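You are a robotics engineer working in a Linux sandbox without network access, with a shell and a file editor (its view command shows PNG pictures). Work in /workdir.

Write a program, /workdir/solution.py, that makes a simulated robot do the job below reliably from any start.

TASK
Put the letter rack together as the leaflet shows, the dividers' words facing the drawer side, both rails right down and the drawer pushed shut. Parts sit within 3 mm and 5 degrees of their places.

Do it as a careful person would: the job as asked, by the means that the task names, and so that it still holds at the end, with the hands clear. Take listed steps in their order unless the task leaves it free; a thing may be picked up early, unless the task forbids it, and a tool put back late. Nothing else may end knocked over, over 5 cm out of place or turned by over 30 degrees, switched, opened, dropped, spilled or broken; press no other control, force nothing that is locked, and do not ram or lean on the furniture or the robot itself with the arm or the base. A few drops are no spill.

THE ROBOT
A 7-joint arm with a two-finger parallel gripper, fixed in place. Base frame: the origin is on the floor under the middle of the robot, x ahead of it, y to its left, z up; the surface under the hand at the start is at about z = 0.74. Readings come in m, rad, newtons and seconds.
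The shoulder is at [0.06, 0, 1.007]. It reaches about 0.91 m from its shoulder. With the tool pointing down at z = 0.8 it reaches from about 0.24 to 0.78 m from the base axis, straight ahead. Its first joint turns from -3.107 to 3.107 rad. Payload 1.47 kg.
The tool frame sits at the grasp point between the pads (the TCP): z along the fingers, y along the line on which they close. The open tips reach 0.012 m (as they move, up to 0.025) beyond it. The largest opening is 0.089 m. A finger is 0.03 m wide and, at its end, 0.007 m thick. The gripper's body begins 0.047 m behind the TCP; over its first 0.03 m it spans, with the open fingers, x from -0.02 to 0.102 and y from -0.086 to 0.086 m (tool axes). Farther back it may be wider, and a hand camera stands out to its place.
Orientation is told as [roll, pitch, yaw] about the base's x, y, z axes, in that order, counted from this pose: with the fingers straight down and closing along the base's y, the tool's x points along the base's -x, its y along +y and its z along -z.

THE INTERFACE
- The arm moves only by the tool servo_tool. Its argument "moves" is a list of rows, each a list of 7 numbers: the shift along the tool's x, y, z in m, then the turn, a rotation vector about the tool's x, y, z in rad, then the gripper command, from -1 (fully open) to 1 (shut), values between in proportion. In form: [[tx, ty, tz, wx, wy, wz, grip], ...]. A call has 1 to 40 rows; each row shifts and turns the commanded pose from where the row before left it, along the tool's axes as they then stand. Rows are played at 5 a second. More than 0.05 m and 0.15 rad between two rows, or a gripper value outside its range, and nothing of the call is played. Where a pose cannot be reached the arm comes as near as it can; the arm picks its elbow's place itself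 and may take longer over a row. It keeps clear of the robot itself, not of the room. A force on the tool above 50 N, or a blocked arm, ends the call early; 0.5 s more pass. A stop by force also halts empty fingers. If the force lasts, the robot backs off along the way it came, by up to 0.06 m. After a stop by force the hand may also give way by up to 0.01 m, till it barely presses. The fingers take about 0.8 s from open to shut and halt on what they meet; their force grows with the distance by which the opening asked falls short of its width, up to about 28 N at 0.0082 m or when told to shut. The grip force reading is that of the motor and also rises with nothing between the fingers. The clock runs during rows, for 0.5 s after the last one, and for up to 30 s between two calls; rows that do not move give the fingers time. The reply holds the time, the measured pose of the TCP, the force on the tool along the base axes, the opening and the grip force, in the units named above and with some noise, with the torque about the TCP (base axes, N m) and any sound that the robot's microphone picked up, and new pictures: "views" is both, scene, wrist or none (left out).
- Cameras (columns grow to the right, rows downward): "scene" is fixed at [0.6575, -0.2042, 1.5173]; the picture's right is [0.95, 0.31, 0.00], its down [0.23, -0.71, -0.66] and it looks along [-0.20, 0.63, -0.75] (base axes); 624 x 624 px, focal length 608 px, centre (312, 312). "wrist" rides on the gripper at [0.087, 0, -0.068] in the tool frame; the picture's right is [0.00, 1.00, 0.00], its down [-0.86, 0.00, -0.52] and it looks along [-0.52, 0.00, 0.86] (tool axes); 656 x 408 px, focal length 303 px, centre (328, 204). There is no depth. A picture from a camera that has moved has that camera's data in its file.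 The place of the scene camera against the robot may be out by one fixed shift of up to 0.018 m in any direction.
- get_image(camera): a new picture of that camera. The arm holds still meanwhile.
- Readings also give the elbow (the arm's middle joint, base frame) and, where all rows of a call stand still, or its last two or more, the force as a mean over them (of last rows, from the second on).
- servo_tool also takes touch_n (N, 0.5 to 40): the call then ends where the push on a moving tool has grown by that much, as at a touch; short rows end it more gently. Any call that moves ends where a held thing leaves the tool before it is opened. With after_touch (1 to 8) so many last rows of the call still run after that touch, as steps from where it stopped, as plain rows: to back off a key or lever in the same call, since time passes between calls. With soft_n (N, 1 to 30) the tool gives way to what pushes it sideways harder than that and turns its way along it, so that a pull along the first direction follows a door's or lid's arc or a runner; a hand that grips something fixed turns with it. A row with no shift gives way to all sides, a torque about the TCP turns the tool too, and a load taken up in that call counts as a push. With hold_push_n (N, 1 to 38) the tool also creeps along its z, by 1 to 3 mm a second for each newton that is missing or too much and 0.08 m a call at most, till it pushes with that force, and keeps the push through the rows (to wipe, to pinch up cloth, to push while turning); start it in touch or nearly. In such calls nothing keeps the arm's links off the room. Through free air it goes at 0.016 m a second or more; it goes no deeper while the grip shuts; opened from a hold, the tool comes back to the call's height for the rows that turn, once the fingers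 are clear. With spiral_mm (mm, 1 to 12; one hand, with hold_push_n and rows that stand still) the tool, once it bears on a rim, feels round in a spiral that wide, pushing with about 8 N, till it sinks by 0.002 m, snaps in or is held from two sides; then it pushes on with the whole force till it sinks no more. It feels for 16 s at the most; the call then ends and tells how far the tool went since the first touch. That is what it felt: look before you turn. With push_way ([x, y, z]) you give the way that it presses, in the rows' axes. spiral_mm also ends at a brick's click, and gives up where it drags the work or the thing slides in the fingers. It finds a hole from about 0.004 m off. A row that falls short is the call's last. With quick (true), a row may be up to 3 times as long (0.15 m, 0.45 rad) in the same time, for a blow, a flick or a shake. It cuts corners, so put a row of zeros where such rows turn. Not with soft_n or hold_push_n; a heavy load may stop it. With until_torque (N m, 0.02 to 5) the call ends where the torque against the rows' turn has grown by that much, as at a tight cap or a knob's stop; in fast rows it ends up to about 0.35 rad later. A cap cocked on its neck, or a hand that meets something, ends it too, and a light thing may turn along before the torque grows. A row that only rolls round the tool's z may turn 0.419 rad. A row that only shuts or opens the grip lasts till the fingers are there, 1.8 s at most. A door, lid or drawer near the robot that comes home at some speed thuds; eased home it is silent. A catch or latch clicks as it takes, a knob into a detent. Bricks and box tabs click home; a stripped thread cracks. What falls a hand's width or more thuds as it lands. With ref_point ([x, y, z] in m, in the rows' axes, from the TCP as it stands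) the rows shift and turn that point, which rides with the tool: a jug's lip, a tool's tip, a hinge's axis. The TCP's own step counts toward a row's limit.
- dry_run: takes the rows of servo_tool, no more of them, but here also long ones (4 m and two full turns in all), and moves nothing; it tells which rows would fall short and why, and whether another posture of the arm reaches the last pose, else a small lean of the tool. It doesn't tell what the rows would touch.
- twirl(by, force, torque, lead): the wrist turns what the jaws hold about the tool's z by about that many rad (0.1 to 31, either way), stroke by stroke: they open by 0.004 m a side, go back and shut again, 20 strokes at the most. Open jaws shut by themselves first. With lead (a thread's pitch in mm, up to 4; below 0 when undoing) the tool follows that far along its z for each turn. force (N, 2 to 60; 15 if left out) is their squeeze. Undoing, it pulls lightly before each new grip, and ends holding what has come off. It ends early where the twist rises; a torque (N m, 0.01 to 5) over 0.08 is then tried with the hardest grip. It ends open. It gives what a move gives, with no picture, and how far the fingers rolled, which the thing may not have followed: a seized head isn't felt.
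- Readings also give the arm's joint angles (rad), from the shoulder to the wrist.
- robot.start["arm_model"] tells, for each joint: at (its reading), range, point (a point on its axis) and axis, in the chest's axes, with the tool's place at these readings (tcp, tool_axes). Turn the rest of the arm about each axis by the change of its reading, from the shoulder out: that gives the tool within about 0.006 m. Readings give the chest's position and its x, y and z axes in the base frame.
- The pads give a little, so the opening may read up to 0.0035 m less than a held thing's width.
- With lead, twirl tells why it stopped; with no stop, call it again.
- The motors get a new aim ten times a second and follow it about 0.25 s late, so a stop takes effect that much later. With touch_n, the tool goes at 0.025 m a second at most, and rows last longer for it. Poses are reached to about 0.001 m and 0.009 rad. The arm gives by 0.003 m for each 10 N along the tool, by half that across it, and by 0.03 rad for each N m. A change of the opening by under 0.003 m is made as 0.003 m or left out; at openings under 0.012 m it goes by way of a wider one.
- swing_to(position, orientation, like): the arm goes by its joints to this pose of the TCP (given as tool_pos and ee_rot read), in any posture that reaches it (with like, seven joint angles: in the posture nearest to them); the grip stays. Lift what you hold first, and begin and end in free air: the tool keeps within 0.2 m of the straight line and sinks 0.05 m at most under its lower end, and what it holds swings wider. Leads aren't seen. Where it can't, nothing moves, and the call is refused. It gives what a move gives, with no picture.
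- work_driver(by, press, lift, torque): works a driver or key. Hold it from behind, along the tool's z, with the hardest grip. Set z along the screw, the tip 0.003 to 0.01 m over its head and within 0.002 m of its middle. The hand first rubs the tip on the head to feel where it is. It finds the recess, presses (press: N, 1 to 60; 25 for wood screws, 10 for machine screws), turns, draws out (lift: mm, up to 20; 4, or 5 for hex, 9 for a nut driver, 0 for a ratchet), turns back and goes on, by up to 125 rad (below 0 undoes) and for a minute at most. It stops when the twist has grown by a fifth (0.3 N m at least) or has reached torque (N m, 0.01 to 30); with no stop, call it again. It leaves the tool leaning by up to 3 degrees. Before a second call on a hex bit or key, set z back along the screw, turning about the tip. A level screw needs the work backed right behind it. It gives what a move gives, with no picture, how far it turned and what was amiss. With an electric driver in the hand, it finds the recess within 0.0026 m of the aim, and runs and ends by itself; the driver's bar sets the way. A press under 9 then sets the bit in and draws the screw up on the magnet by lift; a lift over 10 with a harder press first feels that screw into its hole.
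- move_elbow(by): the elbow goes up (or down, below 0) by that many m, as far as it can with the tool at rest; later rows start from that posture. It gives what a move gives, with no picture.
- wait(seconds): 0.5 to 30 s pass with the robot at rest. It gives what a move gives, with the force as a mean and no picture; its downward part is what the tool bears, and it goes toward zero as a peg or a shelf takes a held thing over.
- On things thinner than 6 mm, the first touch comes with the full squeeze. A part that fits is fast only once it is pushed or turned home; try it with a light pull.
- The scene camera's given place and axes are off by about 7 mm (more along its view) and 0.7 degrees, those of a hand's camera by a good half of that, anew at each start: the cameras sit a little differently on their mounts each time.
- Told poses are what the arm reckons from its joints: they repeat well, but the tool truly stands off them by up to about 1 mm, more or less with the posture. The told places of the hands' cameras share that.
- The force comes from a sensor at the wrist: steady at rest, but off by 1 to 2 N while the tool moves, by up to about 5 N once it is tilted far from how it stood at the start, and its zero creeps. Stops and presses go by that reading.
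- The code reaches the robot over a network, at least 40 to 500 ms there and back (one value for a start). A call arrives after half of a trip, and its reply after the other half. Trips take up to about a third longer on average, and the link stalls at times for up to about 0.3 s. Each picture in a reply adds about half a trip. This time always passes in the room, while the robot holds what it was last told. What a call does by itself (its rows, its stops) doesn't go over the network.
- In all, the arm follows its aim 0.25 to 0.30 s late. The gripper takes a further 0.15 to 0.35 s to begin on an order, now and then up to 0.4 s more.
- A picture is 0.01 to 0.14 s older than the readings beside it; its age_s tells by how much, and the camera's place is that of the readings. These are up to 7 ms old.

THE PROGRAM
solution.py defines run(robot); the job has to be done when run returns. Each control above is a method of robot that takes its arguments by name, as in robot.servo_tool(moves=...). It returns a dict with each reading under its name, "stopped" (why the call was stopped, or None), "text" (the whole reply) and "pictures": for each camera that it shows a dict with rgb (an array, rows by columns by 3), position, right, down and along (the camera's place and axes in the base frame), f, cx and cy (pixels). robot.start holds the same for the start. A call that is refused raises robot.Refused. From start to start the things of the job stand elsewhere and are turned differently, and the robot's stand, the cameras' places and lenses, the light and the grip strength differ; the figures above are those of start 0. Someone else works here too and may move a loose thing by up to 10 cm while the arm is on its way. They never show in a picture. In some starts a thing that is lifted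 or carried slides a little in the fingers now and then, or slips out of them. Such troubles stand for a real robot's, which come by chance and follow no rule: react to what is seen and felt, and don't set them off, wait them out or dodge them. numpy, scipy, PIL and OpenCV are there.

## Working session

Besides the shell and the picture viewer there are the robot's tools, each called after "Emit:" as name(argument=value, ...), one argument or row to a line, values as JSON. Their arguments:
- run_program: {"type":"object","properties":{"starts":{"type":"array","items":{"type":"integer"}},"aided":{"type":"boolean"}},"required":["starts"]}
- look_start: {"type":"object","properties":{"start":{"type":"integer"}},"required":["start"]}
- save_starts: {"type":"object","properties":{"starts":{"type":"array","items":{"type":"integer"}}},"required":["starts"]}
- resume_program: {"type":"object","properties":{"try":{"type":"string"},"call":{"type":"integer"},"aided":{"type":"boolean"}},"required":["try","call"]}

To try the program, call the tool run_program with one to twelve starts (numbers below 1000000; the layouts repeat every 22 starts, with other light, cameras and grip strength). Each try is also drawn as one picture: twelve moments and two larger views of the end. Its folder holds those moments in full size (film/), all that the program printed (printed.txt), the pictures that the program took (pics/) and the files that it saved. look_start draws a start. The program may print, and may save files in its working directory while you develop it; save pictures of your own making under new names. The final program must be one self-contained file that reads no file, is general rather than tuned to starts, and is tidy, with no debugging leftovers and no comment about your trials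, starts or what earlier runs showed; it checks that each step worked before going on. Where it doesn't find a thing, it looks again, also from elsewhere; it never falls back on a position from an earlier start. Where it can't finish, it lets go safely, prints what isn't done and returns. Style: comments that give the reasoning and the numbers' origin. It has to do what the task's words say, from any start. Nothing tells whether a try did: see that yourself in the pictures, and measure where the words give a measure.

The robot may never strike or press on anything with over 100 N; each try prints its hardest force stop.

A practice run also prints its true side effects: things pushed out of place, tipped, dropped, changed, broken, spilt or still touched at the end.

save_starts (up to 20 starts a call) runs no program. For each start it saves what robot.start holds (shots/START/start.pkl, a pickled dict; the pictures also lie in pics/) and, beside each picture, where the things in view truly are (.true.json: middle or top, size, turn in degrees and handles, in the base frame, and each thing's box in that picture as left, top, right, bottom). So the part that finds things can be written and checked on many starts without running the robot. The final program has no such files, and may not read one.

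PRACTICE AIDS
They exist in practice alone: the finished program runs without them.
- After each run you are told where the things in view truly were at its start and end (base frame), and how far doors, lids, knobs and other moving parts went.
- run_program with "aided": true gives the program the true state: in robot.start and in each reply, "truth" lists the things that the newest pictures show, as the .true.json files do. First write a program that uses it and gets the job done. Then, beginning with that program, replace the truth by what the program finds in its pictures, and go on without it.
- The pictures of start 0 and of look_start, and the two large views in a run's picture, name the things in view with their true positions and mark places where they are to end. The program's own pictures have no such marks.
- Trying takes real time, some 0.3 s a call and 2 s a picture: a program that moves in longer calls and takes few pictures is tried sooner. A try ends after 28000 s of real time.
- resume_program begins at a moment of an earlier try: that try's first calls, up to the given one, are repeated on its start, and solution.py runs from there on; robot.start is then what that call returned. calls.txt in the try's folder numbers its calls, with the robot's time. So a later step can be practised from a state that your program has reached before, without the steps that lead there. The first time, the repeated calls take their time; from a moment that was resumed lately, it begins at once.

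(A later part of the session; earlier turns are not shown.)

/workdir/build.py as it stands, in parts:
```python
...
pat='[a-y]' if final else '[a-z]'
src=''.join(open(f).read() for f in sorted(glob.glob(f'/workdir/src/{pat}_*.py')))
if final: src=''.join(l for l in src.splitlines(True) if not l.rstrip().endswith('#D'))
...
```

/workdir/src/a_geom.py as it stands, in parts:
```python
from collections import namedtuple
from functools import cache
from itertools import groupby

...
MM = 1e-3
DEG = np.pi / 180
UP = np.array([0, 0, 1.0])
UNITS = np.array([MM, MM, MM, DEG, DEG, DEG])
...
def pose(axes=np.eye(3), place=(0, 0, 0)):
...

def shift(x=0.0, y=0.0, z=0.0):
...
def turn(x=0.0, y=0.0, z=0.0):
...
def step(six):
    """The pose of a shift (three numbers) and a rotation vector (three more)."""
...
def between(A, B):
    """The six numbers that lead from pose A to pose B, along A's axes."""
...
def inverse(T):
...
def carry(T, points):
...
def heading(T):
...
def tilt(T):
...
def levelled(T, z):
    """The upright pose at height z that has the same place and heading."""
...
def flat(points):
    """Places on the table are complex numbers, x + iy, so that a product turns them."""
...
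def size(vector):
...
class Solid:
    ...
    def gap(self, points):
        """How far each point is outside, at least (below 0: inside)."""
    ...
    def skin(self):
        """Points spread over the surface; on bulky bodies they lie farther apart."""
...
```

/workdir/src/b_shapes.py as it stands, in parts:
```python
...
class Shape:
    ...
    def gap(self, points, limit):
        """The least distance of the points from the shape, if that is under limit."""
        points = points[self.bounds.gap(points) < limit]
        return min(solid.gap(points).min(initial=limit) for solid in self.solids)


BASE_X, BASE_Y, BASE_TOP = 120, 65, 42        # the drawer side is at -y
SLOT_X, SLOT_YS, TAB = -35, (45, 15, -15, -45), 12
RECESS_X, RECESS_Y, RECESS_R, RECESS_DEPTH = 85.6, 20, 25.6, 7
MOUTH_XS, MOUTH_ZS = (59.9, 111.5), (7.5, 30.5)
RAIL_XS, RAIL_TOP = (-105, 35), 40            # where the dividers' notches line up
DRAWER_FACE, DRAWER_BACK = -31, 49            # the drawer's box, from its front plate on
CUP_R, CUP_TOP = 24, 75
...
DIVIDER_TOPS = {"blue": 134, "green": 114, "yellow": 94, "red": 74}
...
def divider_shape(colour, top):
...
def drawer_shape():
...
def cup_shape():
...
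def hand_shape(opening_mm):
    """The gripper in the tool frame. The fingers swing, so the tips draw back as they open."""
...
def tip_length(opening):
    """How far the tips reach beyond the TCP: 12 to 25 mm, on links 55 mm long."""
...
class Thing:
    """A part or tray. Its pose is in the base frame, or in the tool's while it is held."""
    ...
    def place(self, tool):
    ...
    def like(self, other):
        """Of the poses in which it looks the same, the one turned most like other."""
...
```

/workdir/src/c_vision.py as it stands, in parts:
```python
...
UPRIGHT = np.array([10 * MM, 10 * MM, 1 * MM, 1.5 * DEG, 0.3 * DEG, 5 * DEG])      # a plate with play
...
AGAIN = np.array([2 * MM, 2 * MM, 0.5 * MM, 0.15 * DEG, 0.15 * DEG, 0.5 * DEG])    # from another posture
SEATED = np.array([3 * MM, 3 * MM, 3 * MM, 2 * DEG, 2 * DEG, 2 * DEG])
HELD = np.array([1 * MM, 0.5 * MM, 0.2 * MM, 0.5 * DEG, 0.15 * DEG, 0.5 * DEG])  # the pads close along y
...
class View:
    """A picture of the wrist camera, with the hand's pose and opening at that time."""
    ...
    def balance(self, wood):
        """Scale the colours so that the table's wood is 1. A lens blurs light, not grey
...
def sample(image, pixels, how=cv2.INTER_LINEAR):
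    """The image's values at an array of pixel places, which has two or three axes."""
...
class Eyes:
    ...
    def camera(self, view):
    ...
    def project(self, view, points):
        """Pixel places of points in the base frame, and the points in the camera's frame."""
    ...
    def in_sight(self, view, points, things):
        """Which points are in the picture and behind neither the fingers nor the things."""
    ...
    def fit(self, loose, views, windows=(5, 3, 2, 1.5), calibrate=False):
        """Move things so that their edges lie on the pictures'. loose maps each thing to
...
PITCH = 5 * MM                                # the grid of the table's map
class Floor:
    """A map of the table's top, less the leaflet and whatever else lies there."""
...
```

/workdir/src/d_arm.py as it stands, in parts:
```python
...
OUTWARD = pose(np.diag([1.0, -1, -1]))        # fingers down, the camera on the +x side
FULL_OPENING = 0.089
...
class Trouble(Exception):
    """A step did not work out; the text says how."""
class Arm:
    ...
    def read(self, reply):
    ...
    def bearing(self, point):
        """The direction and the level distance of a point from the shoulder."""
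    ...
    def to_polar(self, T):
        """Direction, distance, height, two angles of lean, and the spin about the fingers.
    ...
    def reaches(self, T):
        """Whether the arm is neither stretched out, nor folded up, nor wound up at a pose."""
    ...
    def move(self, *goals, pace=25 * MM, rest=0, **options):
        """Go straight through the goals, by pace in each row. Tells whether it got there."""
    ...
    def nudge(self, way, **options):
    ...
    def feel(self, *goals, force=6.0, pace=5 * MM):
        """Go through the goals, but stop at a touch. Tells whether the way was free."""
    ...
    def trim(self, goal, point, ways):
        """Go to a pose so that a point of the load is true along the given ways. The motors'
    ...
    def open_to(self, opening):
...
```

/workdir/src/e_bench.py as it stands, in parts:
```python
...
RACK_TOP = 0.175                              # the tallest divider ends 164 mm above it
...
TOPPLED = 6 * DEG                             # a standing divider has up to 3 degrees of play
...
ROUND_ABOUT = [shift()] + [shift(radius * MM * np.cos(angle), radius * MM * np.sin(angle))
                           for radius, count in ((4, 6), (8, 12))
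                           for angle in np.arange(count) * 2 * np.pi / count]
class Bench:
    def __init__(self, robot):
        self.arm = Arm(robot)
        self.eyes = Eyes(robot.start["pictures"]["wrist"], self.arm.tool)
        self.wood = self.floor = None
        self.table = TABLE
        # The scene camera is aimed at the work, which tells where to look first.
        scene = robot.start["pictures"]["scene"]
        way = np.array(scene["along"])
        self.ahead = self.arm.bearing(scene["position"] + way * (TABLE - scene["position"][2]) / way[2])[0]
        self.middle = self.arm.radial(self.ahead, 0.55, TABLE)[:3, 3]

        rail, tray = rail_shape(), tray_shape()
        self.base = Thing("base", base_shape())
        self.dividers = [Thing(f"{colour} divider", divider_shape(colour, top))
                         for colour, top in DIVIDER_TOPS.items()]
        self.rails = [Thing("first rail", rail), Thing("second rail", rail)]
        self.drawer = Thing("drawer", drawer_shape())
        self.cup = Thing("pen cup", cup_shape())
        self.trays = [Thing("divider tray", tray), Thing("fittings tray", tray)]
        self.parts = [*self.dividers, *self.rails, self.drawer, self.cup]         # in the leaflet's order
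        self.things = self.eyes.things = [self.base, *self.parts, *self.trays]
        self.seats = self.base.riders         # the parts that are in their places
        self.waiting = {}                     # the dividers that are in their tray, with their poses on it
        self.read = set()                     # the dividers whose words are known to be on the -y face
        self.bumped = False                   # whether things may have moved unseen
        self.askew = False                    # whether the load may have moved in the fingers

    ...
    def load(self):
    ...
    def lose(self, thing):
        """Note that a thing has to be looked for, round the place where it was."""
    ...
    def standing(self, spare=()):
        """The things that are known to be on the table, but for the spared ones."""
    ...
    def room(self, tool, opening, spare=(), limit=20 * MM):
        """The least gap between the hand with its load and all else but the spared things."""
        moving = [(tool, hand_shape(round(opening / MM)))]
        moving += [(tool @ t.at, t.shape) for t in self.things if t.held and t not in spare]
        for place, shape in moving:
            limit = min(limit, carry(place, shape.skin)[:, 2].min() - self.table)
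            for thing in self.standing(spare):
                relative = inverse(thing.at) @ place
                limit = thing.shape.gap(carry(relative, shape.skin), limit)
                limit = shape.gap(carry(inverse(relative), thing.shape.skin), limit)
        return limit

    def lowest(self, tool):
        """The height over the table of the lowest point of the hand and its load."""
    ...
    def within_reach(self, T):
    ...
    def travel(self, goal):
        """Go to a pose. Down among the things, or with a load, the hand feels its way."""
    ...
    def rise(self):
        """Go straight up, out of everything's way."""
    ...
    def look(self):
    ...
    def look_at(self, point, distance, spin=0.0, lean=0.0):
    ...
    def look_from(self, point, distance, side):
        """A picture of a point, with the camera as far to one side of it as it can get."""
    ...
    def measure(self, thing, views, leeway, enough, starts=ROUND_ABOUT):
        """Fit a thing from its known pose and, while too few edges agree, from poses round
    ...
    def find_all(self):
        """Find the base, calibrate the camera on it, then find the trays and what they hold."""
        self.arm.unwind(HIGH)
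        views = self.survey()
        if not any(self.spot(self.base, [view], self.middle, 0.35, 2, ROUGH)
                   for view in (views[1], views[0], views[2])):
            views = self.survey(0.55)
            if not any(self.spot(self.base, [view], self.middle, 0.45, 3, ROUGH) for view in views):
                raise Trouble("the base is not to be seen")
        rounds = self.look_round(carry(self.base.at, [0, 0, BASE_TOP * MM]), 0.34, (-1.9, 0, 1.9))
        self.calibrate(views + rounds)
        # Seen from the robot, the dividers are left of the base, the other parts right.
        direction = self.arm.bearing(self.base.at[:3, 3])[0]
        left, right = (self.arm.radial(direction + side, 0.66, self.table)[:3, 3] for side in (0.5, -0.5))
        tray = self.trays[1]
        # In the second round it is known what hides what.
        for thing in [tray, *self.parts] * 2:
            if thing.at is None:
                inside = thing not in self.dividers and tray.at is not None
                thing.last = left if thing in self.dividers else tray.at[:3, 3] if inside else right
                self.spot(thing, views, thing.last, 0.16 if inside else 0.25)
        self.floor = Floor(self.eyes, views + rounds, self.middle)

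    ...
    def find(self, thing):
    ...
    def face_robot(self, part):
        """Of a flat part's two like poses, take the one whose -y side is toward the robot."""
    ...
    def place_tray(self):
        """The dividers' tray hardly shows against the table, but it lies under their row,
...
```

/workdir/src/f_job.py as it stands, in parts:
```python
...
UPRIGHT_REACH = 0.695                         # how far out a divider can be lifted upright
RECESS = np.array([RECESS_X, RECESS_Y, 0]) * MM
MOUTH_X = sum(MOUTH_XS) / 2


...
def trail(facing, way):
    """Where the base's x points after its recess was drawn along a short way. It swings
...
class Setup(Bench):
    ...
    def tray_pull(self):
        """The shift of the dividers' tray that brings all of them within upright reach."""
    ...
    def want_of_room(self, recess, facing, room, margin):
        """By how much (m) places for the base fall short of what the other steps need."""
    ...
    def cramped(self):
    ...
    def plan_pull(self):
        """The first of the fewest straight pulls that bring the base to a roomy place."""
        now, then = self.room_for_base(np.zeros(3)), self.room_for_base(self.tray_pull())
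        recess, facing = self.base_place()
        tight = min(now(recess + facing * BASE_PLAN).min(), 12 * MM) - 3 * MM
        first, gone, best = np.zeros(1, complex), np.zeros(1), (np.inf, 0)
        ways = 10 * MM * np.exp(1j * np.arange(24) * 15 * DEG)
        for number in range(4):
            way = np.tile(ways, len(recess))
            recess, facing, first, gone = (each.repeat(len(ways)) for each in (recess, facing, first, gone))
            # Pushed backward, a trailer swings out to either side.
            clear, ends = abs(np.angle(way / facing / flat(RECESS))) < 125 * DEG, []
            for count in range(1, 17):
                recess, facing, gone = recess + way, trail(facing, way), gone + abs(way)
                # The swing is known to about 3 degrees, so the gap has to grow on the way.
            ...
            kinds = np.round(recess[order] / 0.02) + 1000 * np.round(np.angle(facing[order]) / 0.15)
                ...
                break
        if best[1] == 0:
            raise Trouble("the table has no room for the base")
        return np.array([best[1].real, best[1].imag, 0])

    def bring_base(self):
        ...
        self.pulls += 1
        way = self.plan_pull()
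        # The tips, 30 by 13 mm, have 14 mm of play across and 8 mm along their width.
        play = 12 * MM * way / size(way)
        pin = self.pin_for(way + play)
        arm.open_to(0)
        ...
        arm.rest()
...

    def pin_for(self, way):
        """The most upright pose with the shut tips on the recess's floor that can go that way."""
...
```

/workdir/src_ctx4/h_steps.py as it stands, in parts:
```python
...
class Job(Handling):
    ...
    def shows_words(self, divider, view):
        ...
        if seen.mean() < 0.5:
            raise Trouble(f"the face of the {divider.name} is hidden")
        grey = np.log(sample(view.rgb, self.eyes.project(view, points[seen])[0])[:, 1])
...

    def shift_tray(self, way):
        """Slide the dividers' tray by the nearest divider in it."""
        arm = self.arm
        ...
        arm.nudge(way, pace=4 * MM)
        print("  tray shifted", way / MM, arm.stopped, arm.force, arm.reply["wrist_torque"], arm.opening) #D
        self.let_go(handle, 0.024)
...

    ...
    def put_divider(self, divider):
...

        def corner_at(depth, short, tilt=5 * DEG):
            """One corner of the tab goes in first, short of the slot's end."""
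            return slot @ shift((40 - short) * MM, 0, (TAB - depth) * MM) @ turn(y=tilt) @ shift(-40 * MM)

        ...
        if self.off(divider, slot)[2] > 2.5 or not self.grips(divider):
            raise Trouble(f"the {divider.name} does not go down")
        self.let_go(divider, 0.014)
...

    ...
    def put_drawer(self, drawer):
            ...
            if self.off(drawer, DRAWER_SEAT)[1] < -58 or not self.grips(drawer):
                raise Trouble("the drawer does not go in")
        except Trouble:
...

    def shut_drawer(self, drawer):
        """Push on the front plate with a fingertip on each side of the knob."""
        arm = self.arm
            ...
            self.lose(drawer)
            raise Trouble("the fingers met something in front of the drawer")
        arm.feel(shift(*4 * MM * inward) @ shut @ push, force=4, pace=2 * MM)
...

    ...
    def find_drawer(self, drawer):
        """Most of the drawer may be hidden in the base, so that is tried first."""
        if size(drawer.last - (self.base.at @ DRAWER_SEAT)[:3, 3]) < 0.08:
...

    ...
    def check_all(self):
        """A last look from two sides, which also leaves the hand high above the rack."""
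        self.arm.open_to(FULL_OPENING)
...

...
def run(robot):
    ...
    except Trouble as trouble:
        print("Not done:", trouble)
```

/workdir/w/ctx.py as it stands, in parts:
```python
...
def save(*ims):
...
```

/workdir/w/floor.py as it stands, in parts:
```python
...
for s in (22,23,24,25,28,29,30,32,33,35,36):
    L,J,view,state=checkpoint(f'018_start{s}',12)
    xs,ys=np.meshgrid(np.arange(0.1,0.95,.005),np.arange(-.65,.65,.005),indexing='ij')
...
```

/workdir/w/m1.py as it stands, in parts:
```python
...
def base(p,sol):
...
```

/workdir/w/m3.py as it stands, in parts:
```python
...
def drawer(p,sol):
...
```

```bash
cd /workdir && git mv 2>/dev/null; mv src/h_steps.py src/i_job.py; mv src/g_parts.py src/h_handling.py; mv src/f_job.py src/g_setup.py; mv src/e_bench.py src/f_bench.py
cat > src/e_kit.py <<'E'


# ----------------------------------------------------------------------------
# The kit: where each part goes, how it can be held, and how it can rest.
# ----------------------------------------------------------------------------

Hold = namedtuple("Hold", "pose width")       # the tool in a part's frame; the part's width there
APPROACH, RELEASE = 16 * MM, 8 * MM           # by how much more than that the fingers open
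LEANS = range(-136, 137, 8)

RECESS = np.array([RECESS_X, RECESS_Y, 0]) * MM
MOUTH_X = sum(MOUTH_XS) / 2
DRAWER_SEAT = shift(MOUTH_X * MM, (-BASE_Y - DRAWER_FACE) * MM, MOUTH_ZS[0] * MM)


def grasp(x, y, z, width, spin, lean=0, beyond=0, frame=np.eye(4)):
    """The fingertips round a point, or so far beyond it (mm). spin turns the camera from +x;
    lean tilts the wrist away from the camera's side (degrees)."""
    tips = frame @ shift(x * MM, y * MM, z * MM) @ turn(z=spin * DEG) @ turn(y=-lean * DEG) @ OUTWARD
    return Hold(tips @ shift(z=beyond * MM - tip_length(width * MM)), width * MM)


def pinches(points, width, spins=(0, 180), beyond=0):
    return [grasp(*point, width, spin, lean, beyond) for point in points for lean in LEANS for spin in spins]


def edge_holds(z, width, corners):
    """Holds for a board that lies flat: the pads take two opposite edges, and their low
    corners, at the given x for each lean, stay 0.5 mm above what it lies on."""
    return [grasp(x - 15 * np.cos(lean * DEG), face * z, 15 * np.sin(lean * DEG) - 2.5, width, 180, lean,
                  frame=turn(z=end) @ turn(x=face * np.pi / 2))
            for lean, x in corners.items() for end in (0, np.pi) for face in (1, -1)]


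def board_rests(on_end):
    """A flat board is set up in two stages: by its edges onto one end, then by its faces."""
    return [[turn(y=on_end), turn(y=-on_end)], [turn(x=np.pi / 2), turn(x=-np.pi / 2)]]


class Part(Thing):
    def __init__(self, name, shape, seats, grasps, holds, rests, short=np.eye(4)):
        super().__init__(name, shape)
        self.seats = seats                    # the like poses that it may have on the base
        self.short = short                    # the shift from those to where it is let go
        self.grasps = grasps                  # the holds by which it is put in, the best first
        self.holds = grasps + holds           # all holds
        # Its attitudes on the table, each with the number of stages to standing upright.
        self.rests = []
        for stage, attitudes in enumerate([[np.eye(4)], *rests]):
            for attitude in attitudes:
                points = carry(attitude, shape.skin)
                low, high = points.min(0), points.max(0)
                self.rests.append((stage, shift(*-(low + high)[:2] / 2, -low[2]) @ attitude))


def make_divider(colour, slot_y):
    top = DIVIDER_TOPS[colour]
    # More than 24 mm down, the flare of the fingers would meet the taller neighbour.
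    grasps = [grasp(0, 0, top - 24, 6, spin) for spin in (180, 0)]
    holds = pinches([(x, 0, top - 22) for x in (0, -28, 28)] + [(x, 0, 24) for x in (-66, 66)], 6)
    # Only the lowest one balances on the end of an ear; the others rest on ear and crown.
    on_end = np.pi / 2 + np.arctan2(82 - 42.5, top - 3.5 - 40) * (top > 80)
    return Part(f"{colour} divider", divider_shape(colour, top),
                [shift(SLOT_X * MM, slot_y * MM, (BASE_TOP - TAB) * MM)], grasps,
                holds + edge_holds(26, 28, {45: 59, 35: 60, 0: 79}), board_rests(on_end))


def make_rail(name, shape, x):
    # Beside the tall dividers the hand may have to keep to the rail's front end, or lean.
    grasps = [grasp(along, 0, RAIL_TOP - 15, 6, spin, lean)
              for lean in (0, 10, 20, 30) for along in (0, -12, 12, -24, 24, -36, 36) for spin in (0, 180)]
    holds = pinches([(0, 0, 22), (-40, 0, 22), (40, 0, 22), (-36, 0, 33), (36, 0, 33)], 6)
    seats = [shift(x * MM, 0, BASE_TOP * MM) @ turn(z=yaw) for yaw in (np.pi / 2, -np.pi / 2)]
    # The fingers would meet the dividers' ears, so a rail is let go 9 mm high.
    return Part(name, shape, seats, grasps, holds + edge_holds(RAIL_TOP / 2, RAIL_TOP, {45: 0, 35: 0, 0: 15}),
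                board_rests(np.pi / 2), shift(z=9 * MM))


def make_drawer():
    # It is held by its sides near the front, and so can be slid in till 44 mm are left.
    grasps = [grasp(0, -13 + 0.4 * lean, 9 + 0.26 * lean, 50, spin, lean)
              for lean in (0, 10, 20) for spin in (90, -90)]
    holds = pinches([(0, y, z) for y in (-10, 25) for z in (6, 16)], 50, (90, -90))
    return Part("drawer", drawer_shape(), [DRAWER_SEAT], grasps, holds, [[turn(x=-np.pi / 2)]], shift(y=-44 * MM))


def make_cup():
    # It often stands beyond the reach of the upright hand.
    grasps = [grasp(0, 0, CUP_TOP - 20, 2 * CUP_R, 0, lean, 10) for lean in range(0, 51, 5)]
    holds = pinches([(0, 0, CUP_TOP - 25), (0, 0, 25)], 2 * CUP_R, beyond=8)
    floor = shift(*RECESS + (BASE_TOP - RECESS_DEPTH) * MM * UP)
    return Part("pen cup", cup_shape(), [floor @ turn(z=yaw * DEG) for yaw in range(0, 360, 20)],
                grasps, holds, [[turn(y=np.pi / 2)]])
E
cat > src/h_handling.py <<'E'


# ----------------------------------------------------------------------------
# What all parts have in common: taking one, setting it up, and easing it in.
# ----------------------------------------------------------------------------

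ENOUGH_ROOM = 5 * MM                          # poses are known to about 1 mm
STEEPEST = 68 * DEG                           # leaning farther, the wrist comes down among the things
BY_EDGES = np.array([2 * MM, 2 * MM, 0.5 * MM, 1 * DEG, 0.5 * DEG, 5 * DEG])


class Handling(Setup):
    def __init__(self, robot):
        super().__init__(robot)
        self.width = 0.0                      # of the load, between the pads

    # -- choosing a hold ------------------------------------------------------

    def clearance(self, tools, opening, part):
        """The room that the bare hand has at some poses, or -1 if it cannot get there."""
        if not all(self.arm.reaches(T) for T in tools):
            return -1.0
        return min(self.room(T, opening, [part], ENOUGH_ROOM) for T in tools)

    def room_to_take(self, part, at, hold):
        # The last 3 mm down are felt for, so the fingers may come that near to a floor.
        pick, opening = shift(z=3 * MM) @ at @ hold.pose, hold.width + APPROACH
        room = self.clearance([pick, pick @ shift(z=-32 * MM), shift(z=17 * MM) @ pick], opening, part)
        return part.shape.apart(hand_shape(round(opening / MM)), hold.pose, room)

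    def room_to_leave(self, part, seat, hold):
        tool = self.base.at @ part.short @ seat @ hold.pose
        return self.clearance([tool, shift(z=50 * MM) @ tool], hold.width + RELEASE, part)

    def choose(self, part, at):
        """A grasp that suits both the part at a pose and one of its seats: the first with
        enough room, else the roomiest, else None."""
        best, most = None, 0.0
        for hold in part.grasps:
            room = self.room_to_take(part, at, hold)
            if room > most:
                room = min(room, max(self.room_to_leave(part, seat, hold) for seat in part.seats))
            if room > most:
                best, most = hold, room
            if most == ENOUGH_ROOM:
                break
        self.most = most #D
        return best

    def holds_toward(self, part, at, rest):
        """The holds that can turn a part from a pose to an attitude, the most upright first."""
        def lean(hold):
            return max(tilt(T @ hold.pose @ OUTWARD) for T in (at, rest))
        return (hold for hold in sorted(part.holds, key=lean)
                if lean(hold) < STEEPEST and self.room_to_take(part, at, hold) > 3 * MM)

    def resting_place(self, part, hold, stage, rest):
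        """A pose on the free table to which a part can be brought by a hold, and from
        which it can be taken on to the next stage; else None."""
        arm = self.arm
        if tilt(rest @ hold.pose @ OUTWARD) > STEEPEST:
            return None
        here = part.place(arm.tool)
        room = self.floor.room([(t.at, t.shape) for t in self.standing([part])])
        spots = self.floor.points[::5, ::5].reshape(-1, 3)
        # Best are 0.11 m of room all round, and 0.4 to 0.55 m from the shoulder, where
        # the hand can lean to any side.
        cost = (0.1 * size(spots - here[:3, 3]) - room(flat(spots)).clip(max=0.11)
                + 0.5 * (abs(abs(flat(spots - arm.shoulder)) - 0.475) - 0.075).clip(0))
        attitude = arm.to_polar(here @ hold.pose)[3:]
        for spot in spots[np.argsort(cost)[:10]]:
            places = [shift(*spot) @ turn(z=yaw * DEG) @ rest for yaw in range(0, 360, 20)]
            for at in sorted(places, key=lambda T: size(arm.to_polar(T @ hold.pose)[3:] - attitude / 2)):
                if (room(flat(carry(at, part.shape.bounds.corners))).min() > 25 * MM
                        and self.room_to_take(part, at, hold) == ENOUGH_ROOM - 2 * MM * 0
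                        and self.goes_on(part, at, stage)):
                    return at
        return None

    def goes_on(self, part, at, stage):
        if stage == 0:
            return self.choose(part, at) is not None
        return any(any(self.holds_toward(part, at, rest)) for nearer, rest in part.rests if nearer < stage)

    # -- taking and leaving ---------------------------------------------------

    def inspect(self, part, hold):
        """Measure a part from two sides just before it is taken. Gives the first view."""
        arm, views = self.arm, []
        arm.open_to(hold.width + APPROACH)
        aside = min((shift(y=y, z=-0.11) for y in (-0.09, 0.09)),
                    key=lambda T: arm.bearing((part.at @ hold.pose @ T)[:3, 3])[1])
        for offset in (aside, shift(z=-0.07)):
            goal = self.within_reach(part.at @ hold.pose @ offset)
            while self.room(goal, arm.opening) < 12 * MM:
                goal = self.within_reach(shift(z=10 * MM) @ goal)
            self.travel(goal)
            views.append(self.look())
            if self.measure(part, views, self.leeway(part), 0.68) < 0.55:
                self.lose(part)
                raise Trouble(f"the {part.name} is not where it was")
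        return views[0]

    def take(self, part, hold):
        arm = self.arm
        goal = part.at @ hold.pose
        if not arm.feel(goal @ shift(z=-35 * MM), goal) and size((arm.tool - goal)[:3, 3]) > 3 * MM:
            self.lose(part)
            raise Trouble(f"the fingers met something at the {part.name}")
        arm.open_to(0)
        self.width, self.askew = hold.width, False
        print(f"  took {part.name}: opening {arm.opening / MM:.1f}", arm.force, between(goal, arm.tool) / UNITS) #D
        if not self.grips():
            self.lose(part)
            raise Trouble(f"the fingers missed the {part.name}")
        # The pads centre and square the part; the other ways it stays as it stood.
        astray = between(goal, arm.tool) * [1, 0, 1, 0, 1, 0]
        part.at, part.held = inverse(hold.pose @ step(astray)), True

    def grips(self):
        """Whether the opening suits the load; the pads give by up to 3.5 mm."""
        return -4 * MM < self.arm.opening - self.width < 2 * MM

    def lift(self, part):
        self.waiting.pop(part, None)
        if not self.arm.nudge(18 * MM * UP, pace=4 * MM):
            raise Trouble(f"the {part.name} did not come up ({self.arm.stopped})")

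    def let_go(self, part):
        self.arm.open_to(self.width + RELEASE)
        part.at, part.held = part.place(self.arm.tool), False

    def withdraw(self, distance=60 * MM):
        self.arm.move(self.within_reach(self.arm.aim @ shift(z=-distance)), pace=10 * MM)

    def set_up(self, part):
        """Take a part that has fallen, or stands where no grasp suits, by the hold that
        brings it nearest to standing upright on the free table."""
        for stage, rest in part.rests:
            for hold in islice(self.holds_toward(part, part.at, rest), 3):
                if self.resting_place(part, hold, stage, rest) is not None:
                    print(f"  set up: stage {stage} width {hold.width / MM:.0f}", hold.pose[:3, 3] / MM, self.arm.to_polar(part.at @ hold.pose)) #D
                    self.inspect(part, hold)
                    self.take(part, hold)
                    self.askew = True
                    return self.lift(part)
        self.lose(part)
        raise Trouble(f"the hand cannot get at the {part.name}")

    def set_down(self, part):
        """Stand the load on the table, where it comes level and can be measured afresh."""
        arm, hold = self.arm, Hold(inverse(part.at), self.width)
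        places = (self.resting_place(part, hold, stage, rest) for stage, rest in part.rests)
        at = next((place for place in places if place is not None), None)
        if at is None:
            raise Trouble(f"there is no room to set the {part.name} down")
        print("  set down at", at[:3, 3], tilt(at) / DEG, arm.to_polar(at @ hold.pose)) #D
        self.travel(shift(z=45 * MM) @ at @ hold.pose)
        if abs(hold.pose[2, 1]) > 0.9:
            # Held by its edges, a board may sag, and on its end it falls at 2.5 degrees.
            grip = shift(*carry(hold.pose, [0, 0, 20 * MM]))
            sags = [grip @ turn(z=angle * DEG) @ inverse(grip) for angle in sorted(range(-15, 16, 3), key=abs)]
            self.measure(part, [self.look()], BY_EDGES, 0.65, sags)
        goal = at @ inverse(part.at)
        arm.feel(shift(z=35 * MM) @ goal)
        arm.rest()
        touched = not arm.feel(shift(z=-15 * MM) @ goal, force=3, pace=2 * MM)
        print("  set down", between(at, part.place(arm.tool)) / UNITS, arm.force - arm.free_force) #D
        if not (touched and self.grips()):
            raise Trouble(f"the {part.name} did not meet the table")
        self.let_go(part)
        part.at = shift(z=(at - part.at)[2, 3]) @ part.at
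        self.withdraw()

    # -- putting in -----------------------------------------------------------

    def seat_for(self, part):
        """Of the held part's like seats, the roomiest, and of those the least turn away."""
        hold, spin = Hold(inverse(part.at), self.width), self.arm.to_polar(self.arm.aim)[5]
        return max(part.seats, key=lambda seat: (self.room_to_leave(part, seat, hold),
                                                 -abs(self.arm.to_polar(self.hand_for(part, seat))[5] - spin)))

    def hand_for(self, part, place):
        """The tool's pose that puts the held part at a pose in the base's frame."""
        return self.base.at @ place @ inverse(part.at)

    def off(self, part, place):
        """How far (mm, degrees) a part is from a pose in the base's frame."""
        target = self.base.at @ place
        return between(target, part.place(self.arm.tool) if part.held else part.like(target)) / UNITS

    def measure_base(self, views):
        self.base.at = levelled(self.base.at, self.table)
        if self.measure(self.base, views, AGAIN, 0.55) < 0.42:
            self.lose(self.base)
            raise Trouble("the base is not where it was")

    def sight(self, part):
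        """Measure the held part and the base in one picture, so that the errors of the
        camera and of the arm cancel between them."""
        view = self.look()
        leeway = HELD[[1, 0, 2, 4, 3, 5]] if part is self.drawer else HELD
        if not self.grips() or self.measure(part, [view], leeway, 0, ROUND_ABOUT[:1]) < 0.3:
            raise Trouble(f"the {part.name} has slid in the fingers")
        self.measure_base([view])

    def line_up(self, part, place, point, axes):
        """Bring the held part to a pose on the base, with a point of it (mm) exactly
        right along the base's axes that are named."""
        arm = self.arm
        self.travel(shift(z=35 * MM) @ self.hand_for(part, place))
        self.sight(part)
        if not arm.feel(shift(z=30 * MM) @ self.hand_for(part, place),
                        shift(z=4 * MM) @ self.hand_for(part, place), force=4):
            raise Trouble(f"the {part.name} was stopped on its way down")
        self.sight(part)
        if not arm.trim(self.hand_for(part, place), carry(self.base.at @ place, np.array(point) * MM),
                        self.base.at[:3, axes].T):
            raise Trouble(f"the {part.name} was stopped near its place")

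    def ease_in(self, part, way, distance, slides):
        """Advance the held part along way. Where it bears on a rim, keep a light push
        and slide it aside (mm, in the base's axes) until the push goes."""
        arm = self.arm
        goal = shift(*distance * way) @ arm.aim
        if arm.feel(goal, force=3, pace=1 * MM) and arm.push(way) < 1.5:
            return
        left = max(0.0, (goal[:3, 3] - arm.aim[:3, 3]) @ way)
        slides, slide, push = iter(slides), np.zeros(3), 0
        # From about 9 N on the base would be dragged along.
        while self.grips() and size(arm.force - arm.free_force) < 9:
            if push < 2:
                left = max(0.0, left - 1 * MM)
            else:
                slide = next(slides, None)
                if slide is None:
                    break
            aside = self.base.at[:3, :3] @ slide * MM
            if not arm.move(shift(*aside - left * way) @ goal, pace=0.5 * MM, rest=2):
                break
            push = arm.push(way)
            print(f"    left {left / MM:.1f} push {push:.1f} slide {slide}", arm.force - arm.free_force) #D
            if left == 0 and push < 1.5:
                return
        raise Trouble(f"the {part.name} does not find its way in")

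    def in_place(self, part):
        """Within the task's 3 mm and 5 degrees, with some kept back for the error of looking."""
        miss = self.off(part, part.seats[0])
        return size(miss[:3]) < 2.5 and size(miss[3:]) < 3.5

    def check(self, part, views):
        """Look whether a part that was let go is in its place."""
        self.seats.pop(part, None)
        part.at = self.base.at @ part.seats[0]
        self.measure_base(views)
        part.at = self.base.at @ part.seats[0]
        share = self.eyes.fit({part: SEATED / 4}, views)[0]
        print(f"  CHECK {part.name} {share:.2f}", self.off(part, part.seats[0])) #D
        if share < 0.4 or not self.in_place(part):
            self.lose(part)
            raise Trouble(f"the {part.name} is not in its place")
        self.seats[part] = part.seats[0]
E
sed -i 's/ == ENOUGH_ROOM - 2 \* MM \* 0$/ > 3 * MM/' src/h_handling.py
cat > src/i_job.py <<'E'


# ----------------------------------------------------------------------------
# The leaflet's steps 2 to 8.
# ----------------------------------------------------------------------------

MOST_STEPS = 150                              # the job takes about 25 if nothing goes wrong
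MOST_MISHAPS = 8                              # with any one part


class Job(Handling):
    def __init__(self, robot):
        super().__init__(robot)
        self.tray_shift = np.zeros(3)         # how far the hand has slid the dividers' tray
        self.finished = False

    def fetch(self, part):
        """Take a part for putting it in; if no grasp suits as it stands, set it up first."""
        unread = part in self.dividers and part not in self.read
        if unread:
            self.face_robot(part)
        if part is self.cup:
            self.square_cup()
        hold = self.choose(part, part.at) if tilt(part.at) < TOPPLED else None
        if hold is None:
            return self.set_up(part)
        print(f"  room {self.most / MM:.1f}", self.arm.to_polar(part.at @ hold.pose)) #D
        view = self.inspect(part, hold)
        if unread and not self.read_words(part, view):
            return
        self.take(part, hold)
        self.lift(part)

    # -- dividers -------------------------------------------------------------

    def read_words(self, divider, view):
        """Find the face with the words, which run just under the top. If that is not the
        -y face, turn the divider's pose round and tell that it was wrong."""
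        side = np.sign(carry(inverse(divider.at), self.eyes.camera(view)[:3, 3])[1])
        top = divider.shape.skin[:, 2].max() / MM
        band = np.stack(np.meshgrid(np.arange(-28, 29), 3 * side, top - np.arange(8, 22)), -1)[0]
        points = carry(divider.at, band * MM)
        seen = self.eyes.in_sight(view, points.reshape(-1, 3), self.things)
        if seen.mean() < 0.5:
            raise Trouble(f"the face of the {divider.name} is hidden")
        # Letters change within 3 mm along the line; a shadow or a gleam hardly does.
        grey = np.log(sample(view.rgb, self.eyes.project(view, points)[0])[..., 1])
        ripple = np.abs(grey - ndimage.median_filter(grey, (9, 1))).ravel()[seen]
        print(f"  words {np.percentile(ripple, 90):.3f} seen {seen.mean():.2f} side {side}") #D
        as_thought = (np.percentile(ripple, 90) > 0.06) == (side < 0)
        if not as_thought:
            divider.at = divider.at @ turn(z=np.pi)
        self.read.add(divider)
        return as_thought

    def shift_tray(self, way):
        """Slide the dividers' tray by the nearest divider in it."""
        arm = self.arm
        handle = min(self.waiting, key=lambda divider: arm.bearing(divider.at[:3, 3])[1])
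        holds = [hold._replace(pose=shift(z=-6 * MM) @ hold.pose) for hold in handle.grasps]
        hold = max(holds, key=lambda each: (self.room_to_take(handle, handle.at, each),
                                            -abs(arm.to_polar(handle.at @ each.pose)[5])))
        self.inspect(handle, hold)
        self.take(handle, hold)
        start = arm.aim
        arm.nudge(way, pace=4 * MM)
        print("  tray shifted", way / MM, arm.stopped, arm.force, arm.reply["wrist_torque"], arm.opening) #D
        self.let_go(handle)
        gone = (arm.aim - start)[:3, 3] * [1, 1, 0]
        self.tray_shift += gone
        for thing in (self.trays[0], *self.waiting):
            if thing is not handle:
                thing.at = shift(*gone) @ thing.at
        self.withdraw()
        spin = arm.to_polar(arm.aim)[5]
        views = [self.look_at(carry(self.trays[0].at, 0.05 * UP), 0.32, each, 0.3) for each in (spin, 0)]
        for divider in self.waiting:
            if self.measure(divider, views, UPRIGHT, 0.68) < 0.55:
                self.lose(divider)

    def put_divider(self, divider):
        arm, slot = self.arm, divider.seats[0]

        def corner_at(depth, short=5, slant=5 * DEG):
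            """One corner of the tab goes in first, short of the slot's end."""
            return slot @ shift((40 - short) * MM, 0, (TAB - depth) * MM) @ turn(y=slant) @ shift(-40 * MM)

        self.line_up(divider, corner_at(-3), (40, 0, 0), [1])
        self.ease_in(divider, -UP, 7.5 * MM, [(0, y, 0) for y in (2, -2, 3.5, -3.5, 5, -5)])
        # With that corner against the slot's end, the other one is sure to clear its own.
        lengthwise = self.base.at[:3, 0]
        arm.feel(shift(*11 * MM * lengthwise) @ arm.aim, force=3, pace=1 * MM)
        print("  at the end", self.off(divider, corner_at(4.5, 0)), bool(arm.stopped), arm.force - arm.free_force) #D
        felt = shift(*1.5 * MM * lengthwise) @ arm.aim @ inverse(self.hand_for(divider, corner_at(4.5, 0)))
        path = [corner_at(4.5, 0), corner_at(5, 0, 0), slot @ shift(z=-3 * MM)]
        arm.feel(*[felt @ self.hand_for(divider, place) for place in path], force=13, pace=1.5 * MM)
        print("  in", self.off(divider, slot), bool(arm.stopped), arm.force - arm.free_force) #D
        if self.off(divider, slot)[2] > 2.5 or not self.grips():
            raise Trouble(f"the {divider.name} does not go down")
        self.let_go(divider)
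        self.withdraw()
        self.check(divider, [self.look()])

    # -- rails ----------------------------------------------------------------

    def put_rail(self, rail):
        arm, seat = self.arm, self.seat_for(rail)
        self.line_up(rail, shift(z=33 * MM) @ seat, (0, 0, 0), [0, 1])
        # At 28 mm over its seat it enters the dividers' notches, at 14 mm they enter its own.
        self.ease_in(rail, -UP, 10 * MM, [(x, 0, 0) for x in (2, -2, 3.5, -3.5, 5, -5)])
        self.ease_in(rail, -UP, 14 * MM, [(0, y, 0) for y in (2, -2, 4, -4, 6, -6)])
        print("  in", self.off(rail, rail.short @ seat), arm.stopped, arm.force - arm.free_force) #D
        self.let_go(rail)
        arm.nudge(25 * MM * UP, pace=8 * MM)
        # It mostly drops by itself; the shut fingers press it right down.
        arm.open_to(0)
        above = arm.aim
        arm.feel(shift(z=-24 * MM) @ above, force=12, pace=1.5 * MM)
        tips = carry(inverse(self.base.at) @ arm.tool, hand_shape(0).skin)[:, 2].min() / MM #D
        print("  pressed", tips - BASE_TOP - RAIL_TOP, bool(arm.stopped), arm.force - arm.free_force) #D
        arm.move(above, shift(z=50 * MM) @ above, pace=12 * MM)
        self.check(rail, [self.look()])

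    # -- drawer ---------------------------------------------------------------

    def drawer_in_mouth(self):
        x, y, z = self.off(self.drawer, DRAWER_SEAT)[:3]
        return abs(x) < 3 and -65 < y < 3 and abs(z) < 5

    def put_drawer(self, drawer):
        """Slide the drawer half way in; from there it has to be pushed."""
        arm = self.arm
        # Its back end starts 4 mm off the opening, in the middle of its 1 mm of play in height.
        self.line_up(drawer, DRAWER_SEAT @ shift(0, -84 * MM, 0.5 * MM), (0, DRAWER_BACK, 0), [0, 2])
        inward, lined = self.base.at[:3, 1], arm.aim
        try:
            self.ease_in(drawer, inward, 10 * MM,
                         [(0, 0, 1.5), (0, 0, -1.5), (2, 0, -1.5), (2, 0, 1.5), (-2, 0, 1.5), (-2, 0, -1.5)])
            print("  entered", self.off(drawer, DRAWER_SEAT), arm.force - arm.free_force) #D
            arm.nudge(30 * MM * inward, pace=2 * MM, soft_n=2, touch_n=8)
            arm.aim = arm.tool
            print("  in", self.off(drawer, DRAWER_SEAT), bool(arm.stopped), arm.force - arm.free_force) #D
            if self.off(drawer, DRAWER_SEAT)[1] < -58 or not self.grips():
                raise Trouble("the drawer does not go in")
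        except Trouble:
            # Lifted from here, it would pry up the base.
            arm.move(shift(*-4 * MM * inward) @ lined, pace=2 * MM)
            raise
        self.let_go(drawer)
        arm.nudge(45 * MM * UP, pace=10 * MM)

    def shut_drawer(self, drawer):
        """Push on the front plate with a fingertip on each side of the knob."""
        arm = self.arm
        inward, shut = self.base.at[:3, 1], self.base.at @ DRAWER_SEAT
        pushes = [grasp(0, DRAWER_FACE - 5 - 15, 13, 28, spin).pose for spin in (90, -90)]
        push = max(pushes, key=lambda T: (self.clearance([shut @ T], 28 * MM, drawer),
                                          -abs(arm.to_polar(shut @ T)[5] - arm.to_polar(arm.aim)[5])))
        arm.open_to(28 * MM)
        behind = shut @ shift(y=(self.off(drawer, DRAWER_SEAT)[1] - 8) * MM) @ push
        self.travel(shift(z=45 * MM) @ behind)
        if not arm.feel(behind):
            self.lose(drawer)
            raise Trouble("the fingers met something in front of the drawer")
        arm.feel(shift(*4 * MM * inward) @ shut @ push, force=4, pace=2 * MM)
        print("  shut", between(shut, arm.tool @ inverse(push)) / UNITS, bool(arm.stopped), arm.force - arm.free_force) #D
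        back = shift(*-8 * MM * inward) @ arm.aim
        arm.move(back, shift(z=70 * MM) @ back, pace=10 * MM)
        self.check(drawer, [self.look_at_front()])

    def look_at_front(self):
        front = carry(self.base.at, np.array([MOUTH_X / 2, -BASE_Y, BASE_TOP]) * MM)
        return self.look_from(front, 0.28, -self.base.at[:3, 1])

    def find_drawer(self, drawer):
        """Most of the drawer may be hidden in the base, so that is tried first."""
        if size(drawer.last - (self.base.at @ DRAWER_SEAT)[:3, 3]) < 0.08:
            views = [self.look_at_front()]
            self.measure_base(views)
            drawer.at = self.base.at @ DRAWER_SEAT
            outs = [shift(y=-out * MM) for out in range(0, 66, 5)]
            if self.measure(drawer, views, SEATED / [4, 1, 4, 2, 4, 4], 0.75, outs) > 0.55:
                return
            drawer.at = None
        self.find(drawer)

    # -- pen cup --------------------------------------------------------------

    def square_cup(self):
        """The cup is round, so its x is chosen: outward if it stands, upward if it lies."""
        at = self.cup.at
        toward = UP if size(at[:2, 2]) > TOPPLED else (at[:3, 3] - self.arm.shoulder) * [1, 1, 0]
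        self.cup.at = at @ turn(z=np.angle(flat(toward @ at[:3, :3])))

    def put_cup(self, cup):
        arm, seat = self.arm, self.seat_for(cup)
        self.line_up(cup, shift(z=(RECESS_DEPTH + 4) * MM) @ seat, (0, 0, 0), [0, 1])
        self.ease_in(cup, -UP, 8 * MM, [(4, 0, 0), (0, 4, 0), (-4, 0, 0), (0, -4, 0)])
        arm.feel(shift(z=-8 * MM) @ arm.aim, force=4, pace=1 * MM)
        print("  in", self.off(cup, seat), bool(arm.stopped), arm.force - arm.free_force) #D
        if not self.grips():
            raise Trouble("the pen cup has left the fingers")
        self.let_go(cup)
        self.withdraw(70 * MM)
        self.check(cup, [self.look()])

    # -- the whole job --------------------------------------------------------

    def check_all(self):
        """A last look from two sides, which also leaves the hand high above the rack."""
        self.arm.open_to(FULL_OPENING)
        views = [self.look_at_front(), self.look_from(carry(self.base.at, 0.07 * UP), 0.32, self.base.at[:3, 0])]
        for part in self.parts:
            self.check(part, views)
        self.finished = True

    def next_step(self):
        """The next thing to do, with its arguments. The parts go in in the leaflet's order."""
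        lost = [thing for thing in self.things if thing.at is None and thing not in self.seats]
        part = self.load or next((part for part in self.parts if part not in self.seats), None)
        if self.floor is None:
            return self.find_all,
        if self.bumped:
            return self.review,
        if lost:
            if lost[0] is self.trays[0]:
                return self.place_tray,
            return self.find_drawer if lost[0] is self.drawer else self.find, lost[0]
        if part is None:
            return self.check_all,
        if part.held:
            put = (self.put_divider if part in self.dividers else self.put_rail if part in self.rails
                   else self.put_drawer if part is self.drawer else self.put_cup)
            return self.set_down if self.askew else put, part
        if self.in_place(part):
            return self.seats.update, {part: part.seats[0]}
        if part is self.drawer and self.drawer_in_mouth():
            return self.shut_drawer, part
        if part in self.dividers and any(rail in self.seats for rail in self.rails):
            raise Trouble(f"the rails hold the {part.name} down")
        if self.pulls < MOST_PULLS and self.drawer not in self.seats and self.cramped():
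            return self.bring_base,
        if part in self.waiting:
            if self.arm.bearing(part.at[:3, 3])[1] > UPRIGHT_REACH + 2 * MM:
                way = self.tray_pull()
                # The first 6 mm only take up the play of the divider in its groove.
                return self.shift_tray, way * (1 + 6 * MM / size(way))
            # The tray has to end within 5 cm of where it stood.
            if size(self.tray_shift) > 35 * MM and self.dividers[1] in self.seats:
                return self.shift_tray, -self.tray_shift
        return self.fetch, part

    def back_off(self):
        """After a mishap: note what has left the hand, and draw back."""
        arm = self.arm
        arm.move(rest=3)
        self.askew = True
        if self.load and self.grips():
            arm.move(self.within_reach(shift(z=40 * MM) @ arm.aim), pace=5 * MM)
            return
        if self.load:
            self.lose(self.load)
        if arm.opening > 2 * MM:
            arm.open_to(min(arm.opening + RELEASE, FULL_OPENING))
        if self.lowest(arm.aim) < RACK_TOP:
            self.withdraw(40 * MM)

    def work(self):
        mishaps = Counter()
        for _ in range(MOST_STEPS):
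            try:
                action, *arguments = self.next_step()
                self.announce(action, arguments) #D
                action(*arguments)
            except (Trouble, self.arm.robot.Refused) as trouble:
                print("Mishap:", trouble)
                # A search that fails has already looked everywhere.
                mishaps[len(self.seats)] += 3 if "to be seen" in str(trouble) else 1
                self.back_off()
            if self.finished or mishaps[len(self.seats)] >= MOST_MISHAPS:
                return

    def give_up(self):
        """Put down what is held, take the hand clear, and tell what is missing."""
        part = self.load
        if part:
            try:
                self.set_down(part)
            except Trouble:
                self.arm.feel(shift(z=-self.lowest(self.arm.aim)) @ self.arm.aim, force=3)
                self.let_go(part)
                self.withdraw()
        self.rise()
        missing = [part.name for part in self.parts if part not in self.seats]
        print("Not done:", "not seen in place: " + ", ".join(missing) if missing else "the last check")


def run(robot):
    job = Job(robot)
    job.work()
    if not job.finished:
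        job.give_up()
E
python - <<'E'
import re
def sub(p,*pairs):
    p='/workdir/src/'+p; s=open(p).read()
    for a,b in pairs:
        assert a in s,(p,a); s=s.replace(a,b)
    open(p,'w').write(s)
sub('a_geom.py',("from collections import namedtuple","from collections import Counter, namedtuple"),("from itertools import groupby","from itertools import groupby, islice"))
sub('b_shapes.py',('''        return min(solid.gap(points).min(initial=limit) for solid in self.solids)
''','''        return min(solid.gap(points).min(initial=limit) for solid in self.solids)

    def apart(self, other, place, limit):
        """The same for another shape that has a pose in this one's frame."""
        return other.gap(carry(inverse(place), self.skin), self.gap(carry(place, other.skin), limit))
'''))
sub('f_bench.py',('''                relative = inverse(thing.at) @ place
                limit = thing.shape.gap(carry(relative, shape.skin), limit)
                limit = shape.gap(carry(inverse(relative), thing.shape.skin), limit)
''','''                limit = thing.shape.apart(shape, inverse(thing.at) @ place, limit)
'''),('''        self.dividers = [Thing(f"{colour} divider", divider_shape(colour, top))
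                         for colour, top in DIVIDER_TOPS.items()]
        self.rails = [Thing("first rail", rail), Thing("second rail", rail)]
        self.drawer = Thing("drawer", drawer_shape())
        self.cup = Thing("pen cup", cup_shape())
''','''        self.dividers = [make_divider(colour, y) for colour, y in zip(DIVIDER_TOPS, SLOT_YS)]
        self.rails = [make_rail(name, rail, x) for name, x in zip(("first rail", "second rail"), RAIL_XS)]
        self.drawer, self.cup = make_drawer(), make_cup()
'''))
sub('g_setup.py',('''RECESS = np.array([RECESS_X, RECESS_Y, 0]) * MM
MOUTH_X = sum(MOUTH_XS) / 2
''','''MOST_PULLS = 8                                # one or two do as a rule
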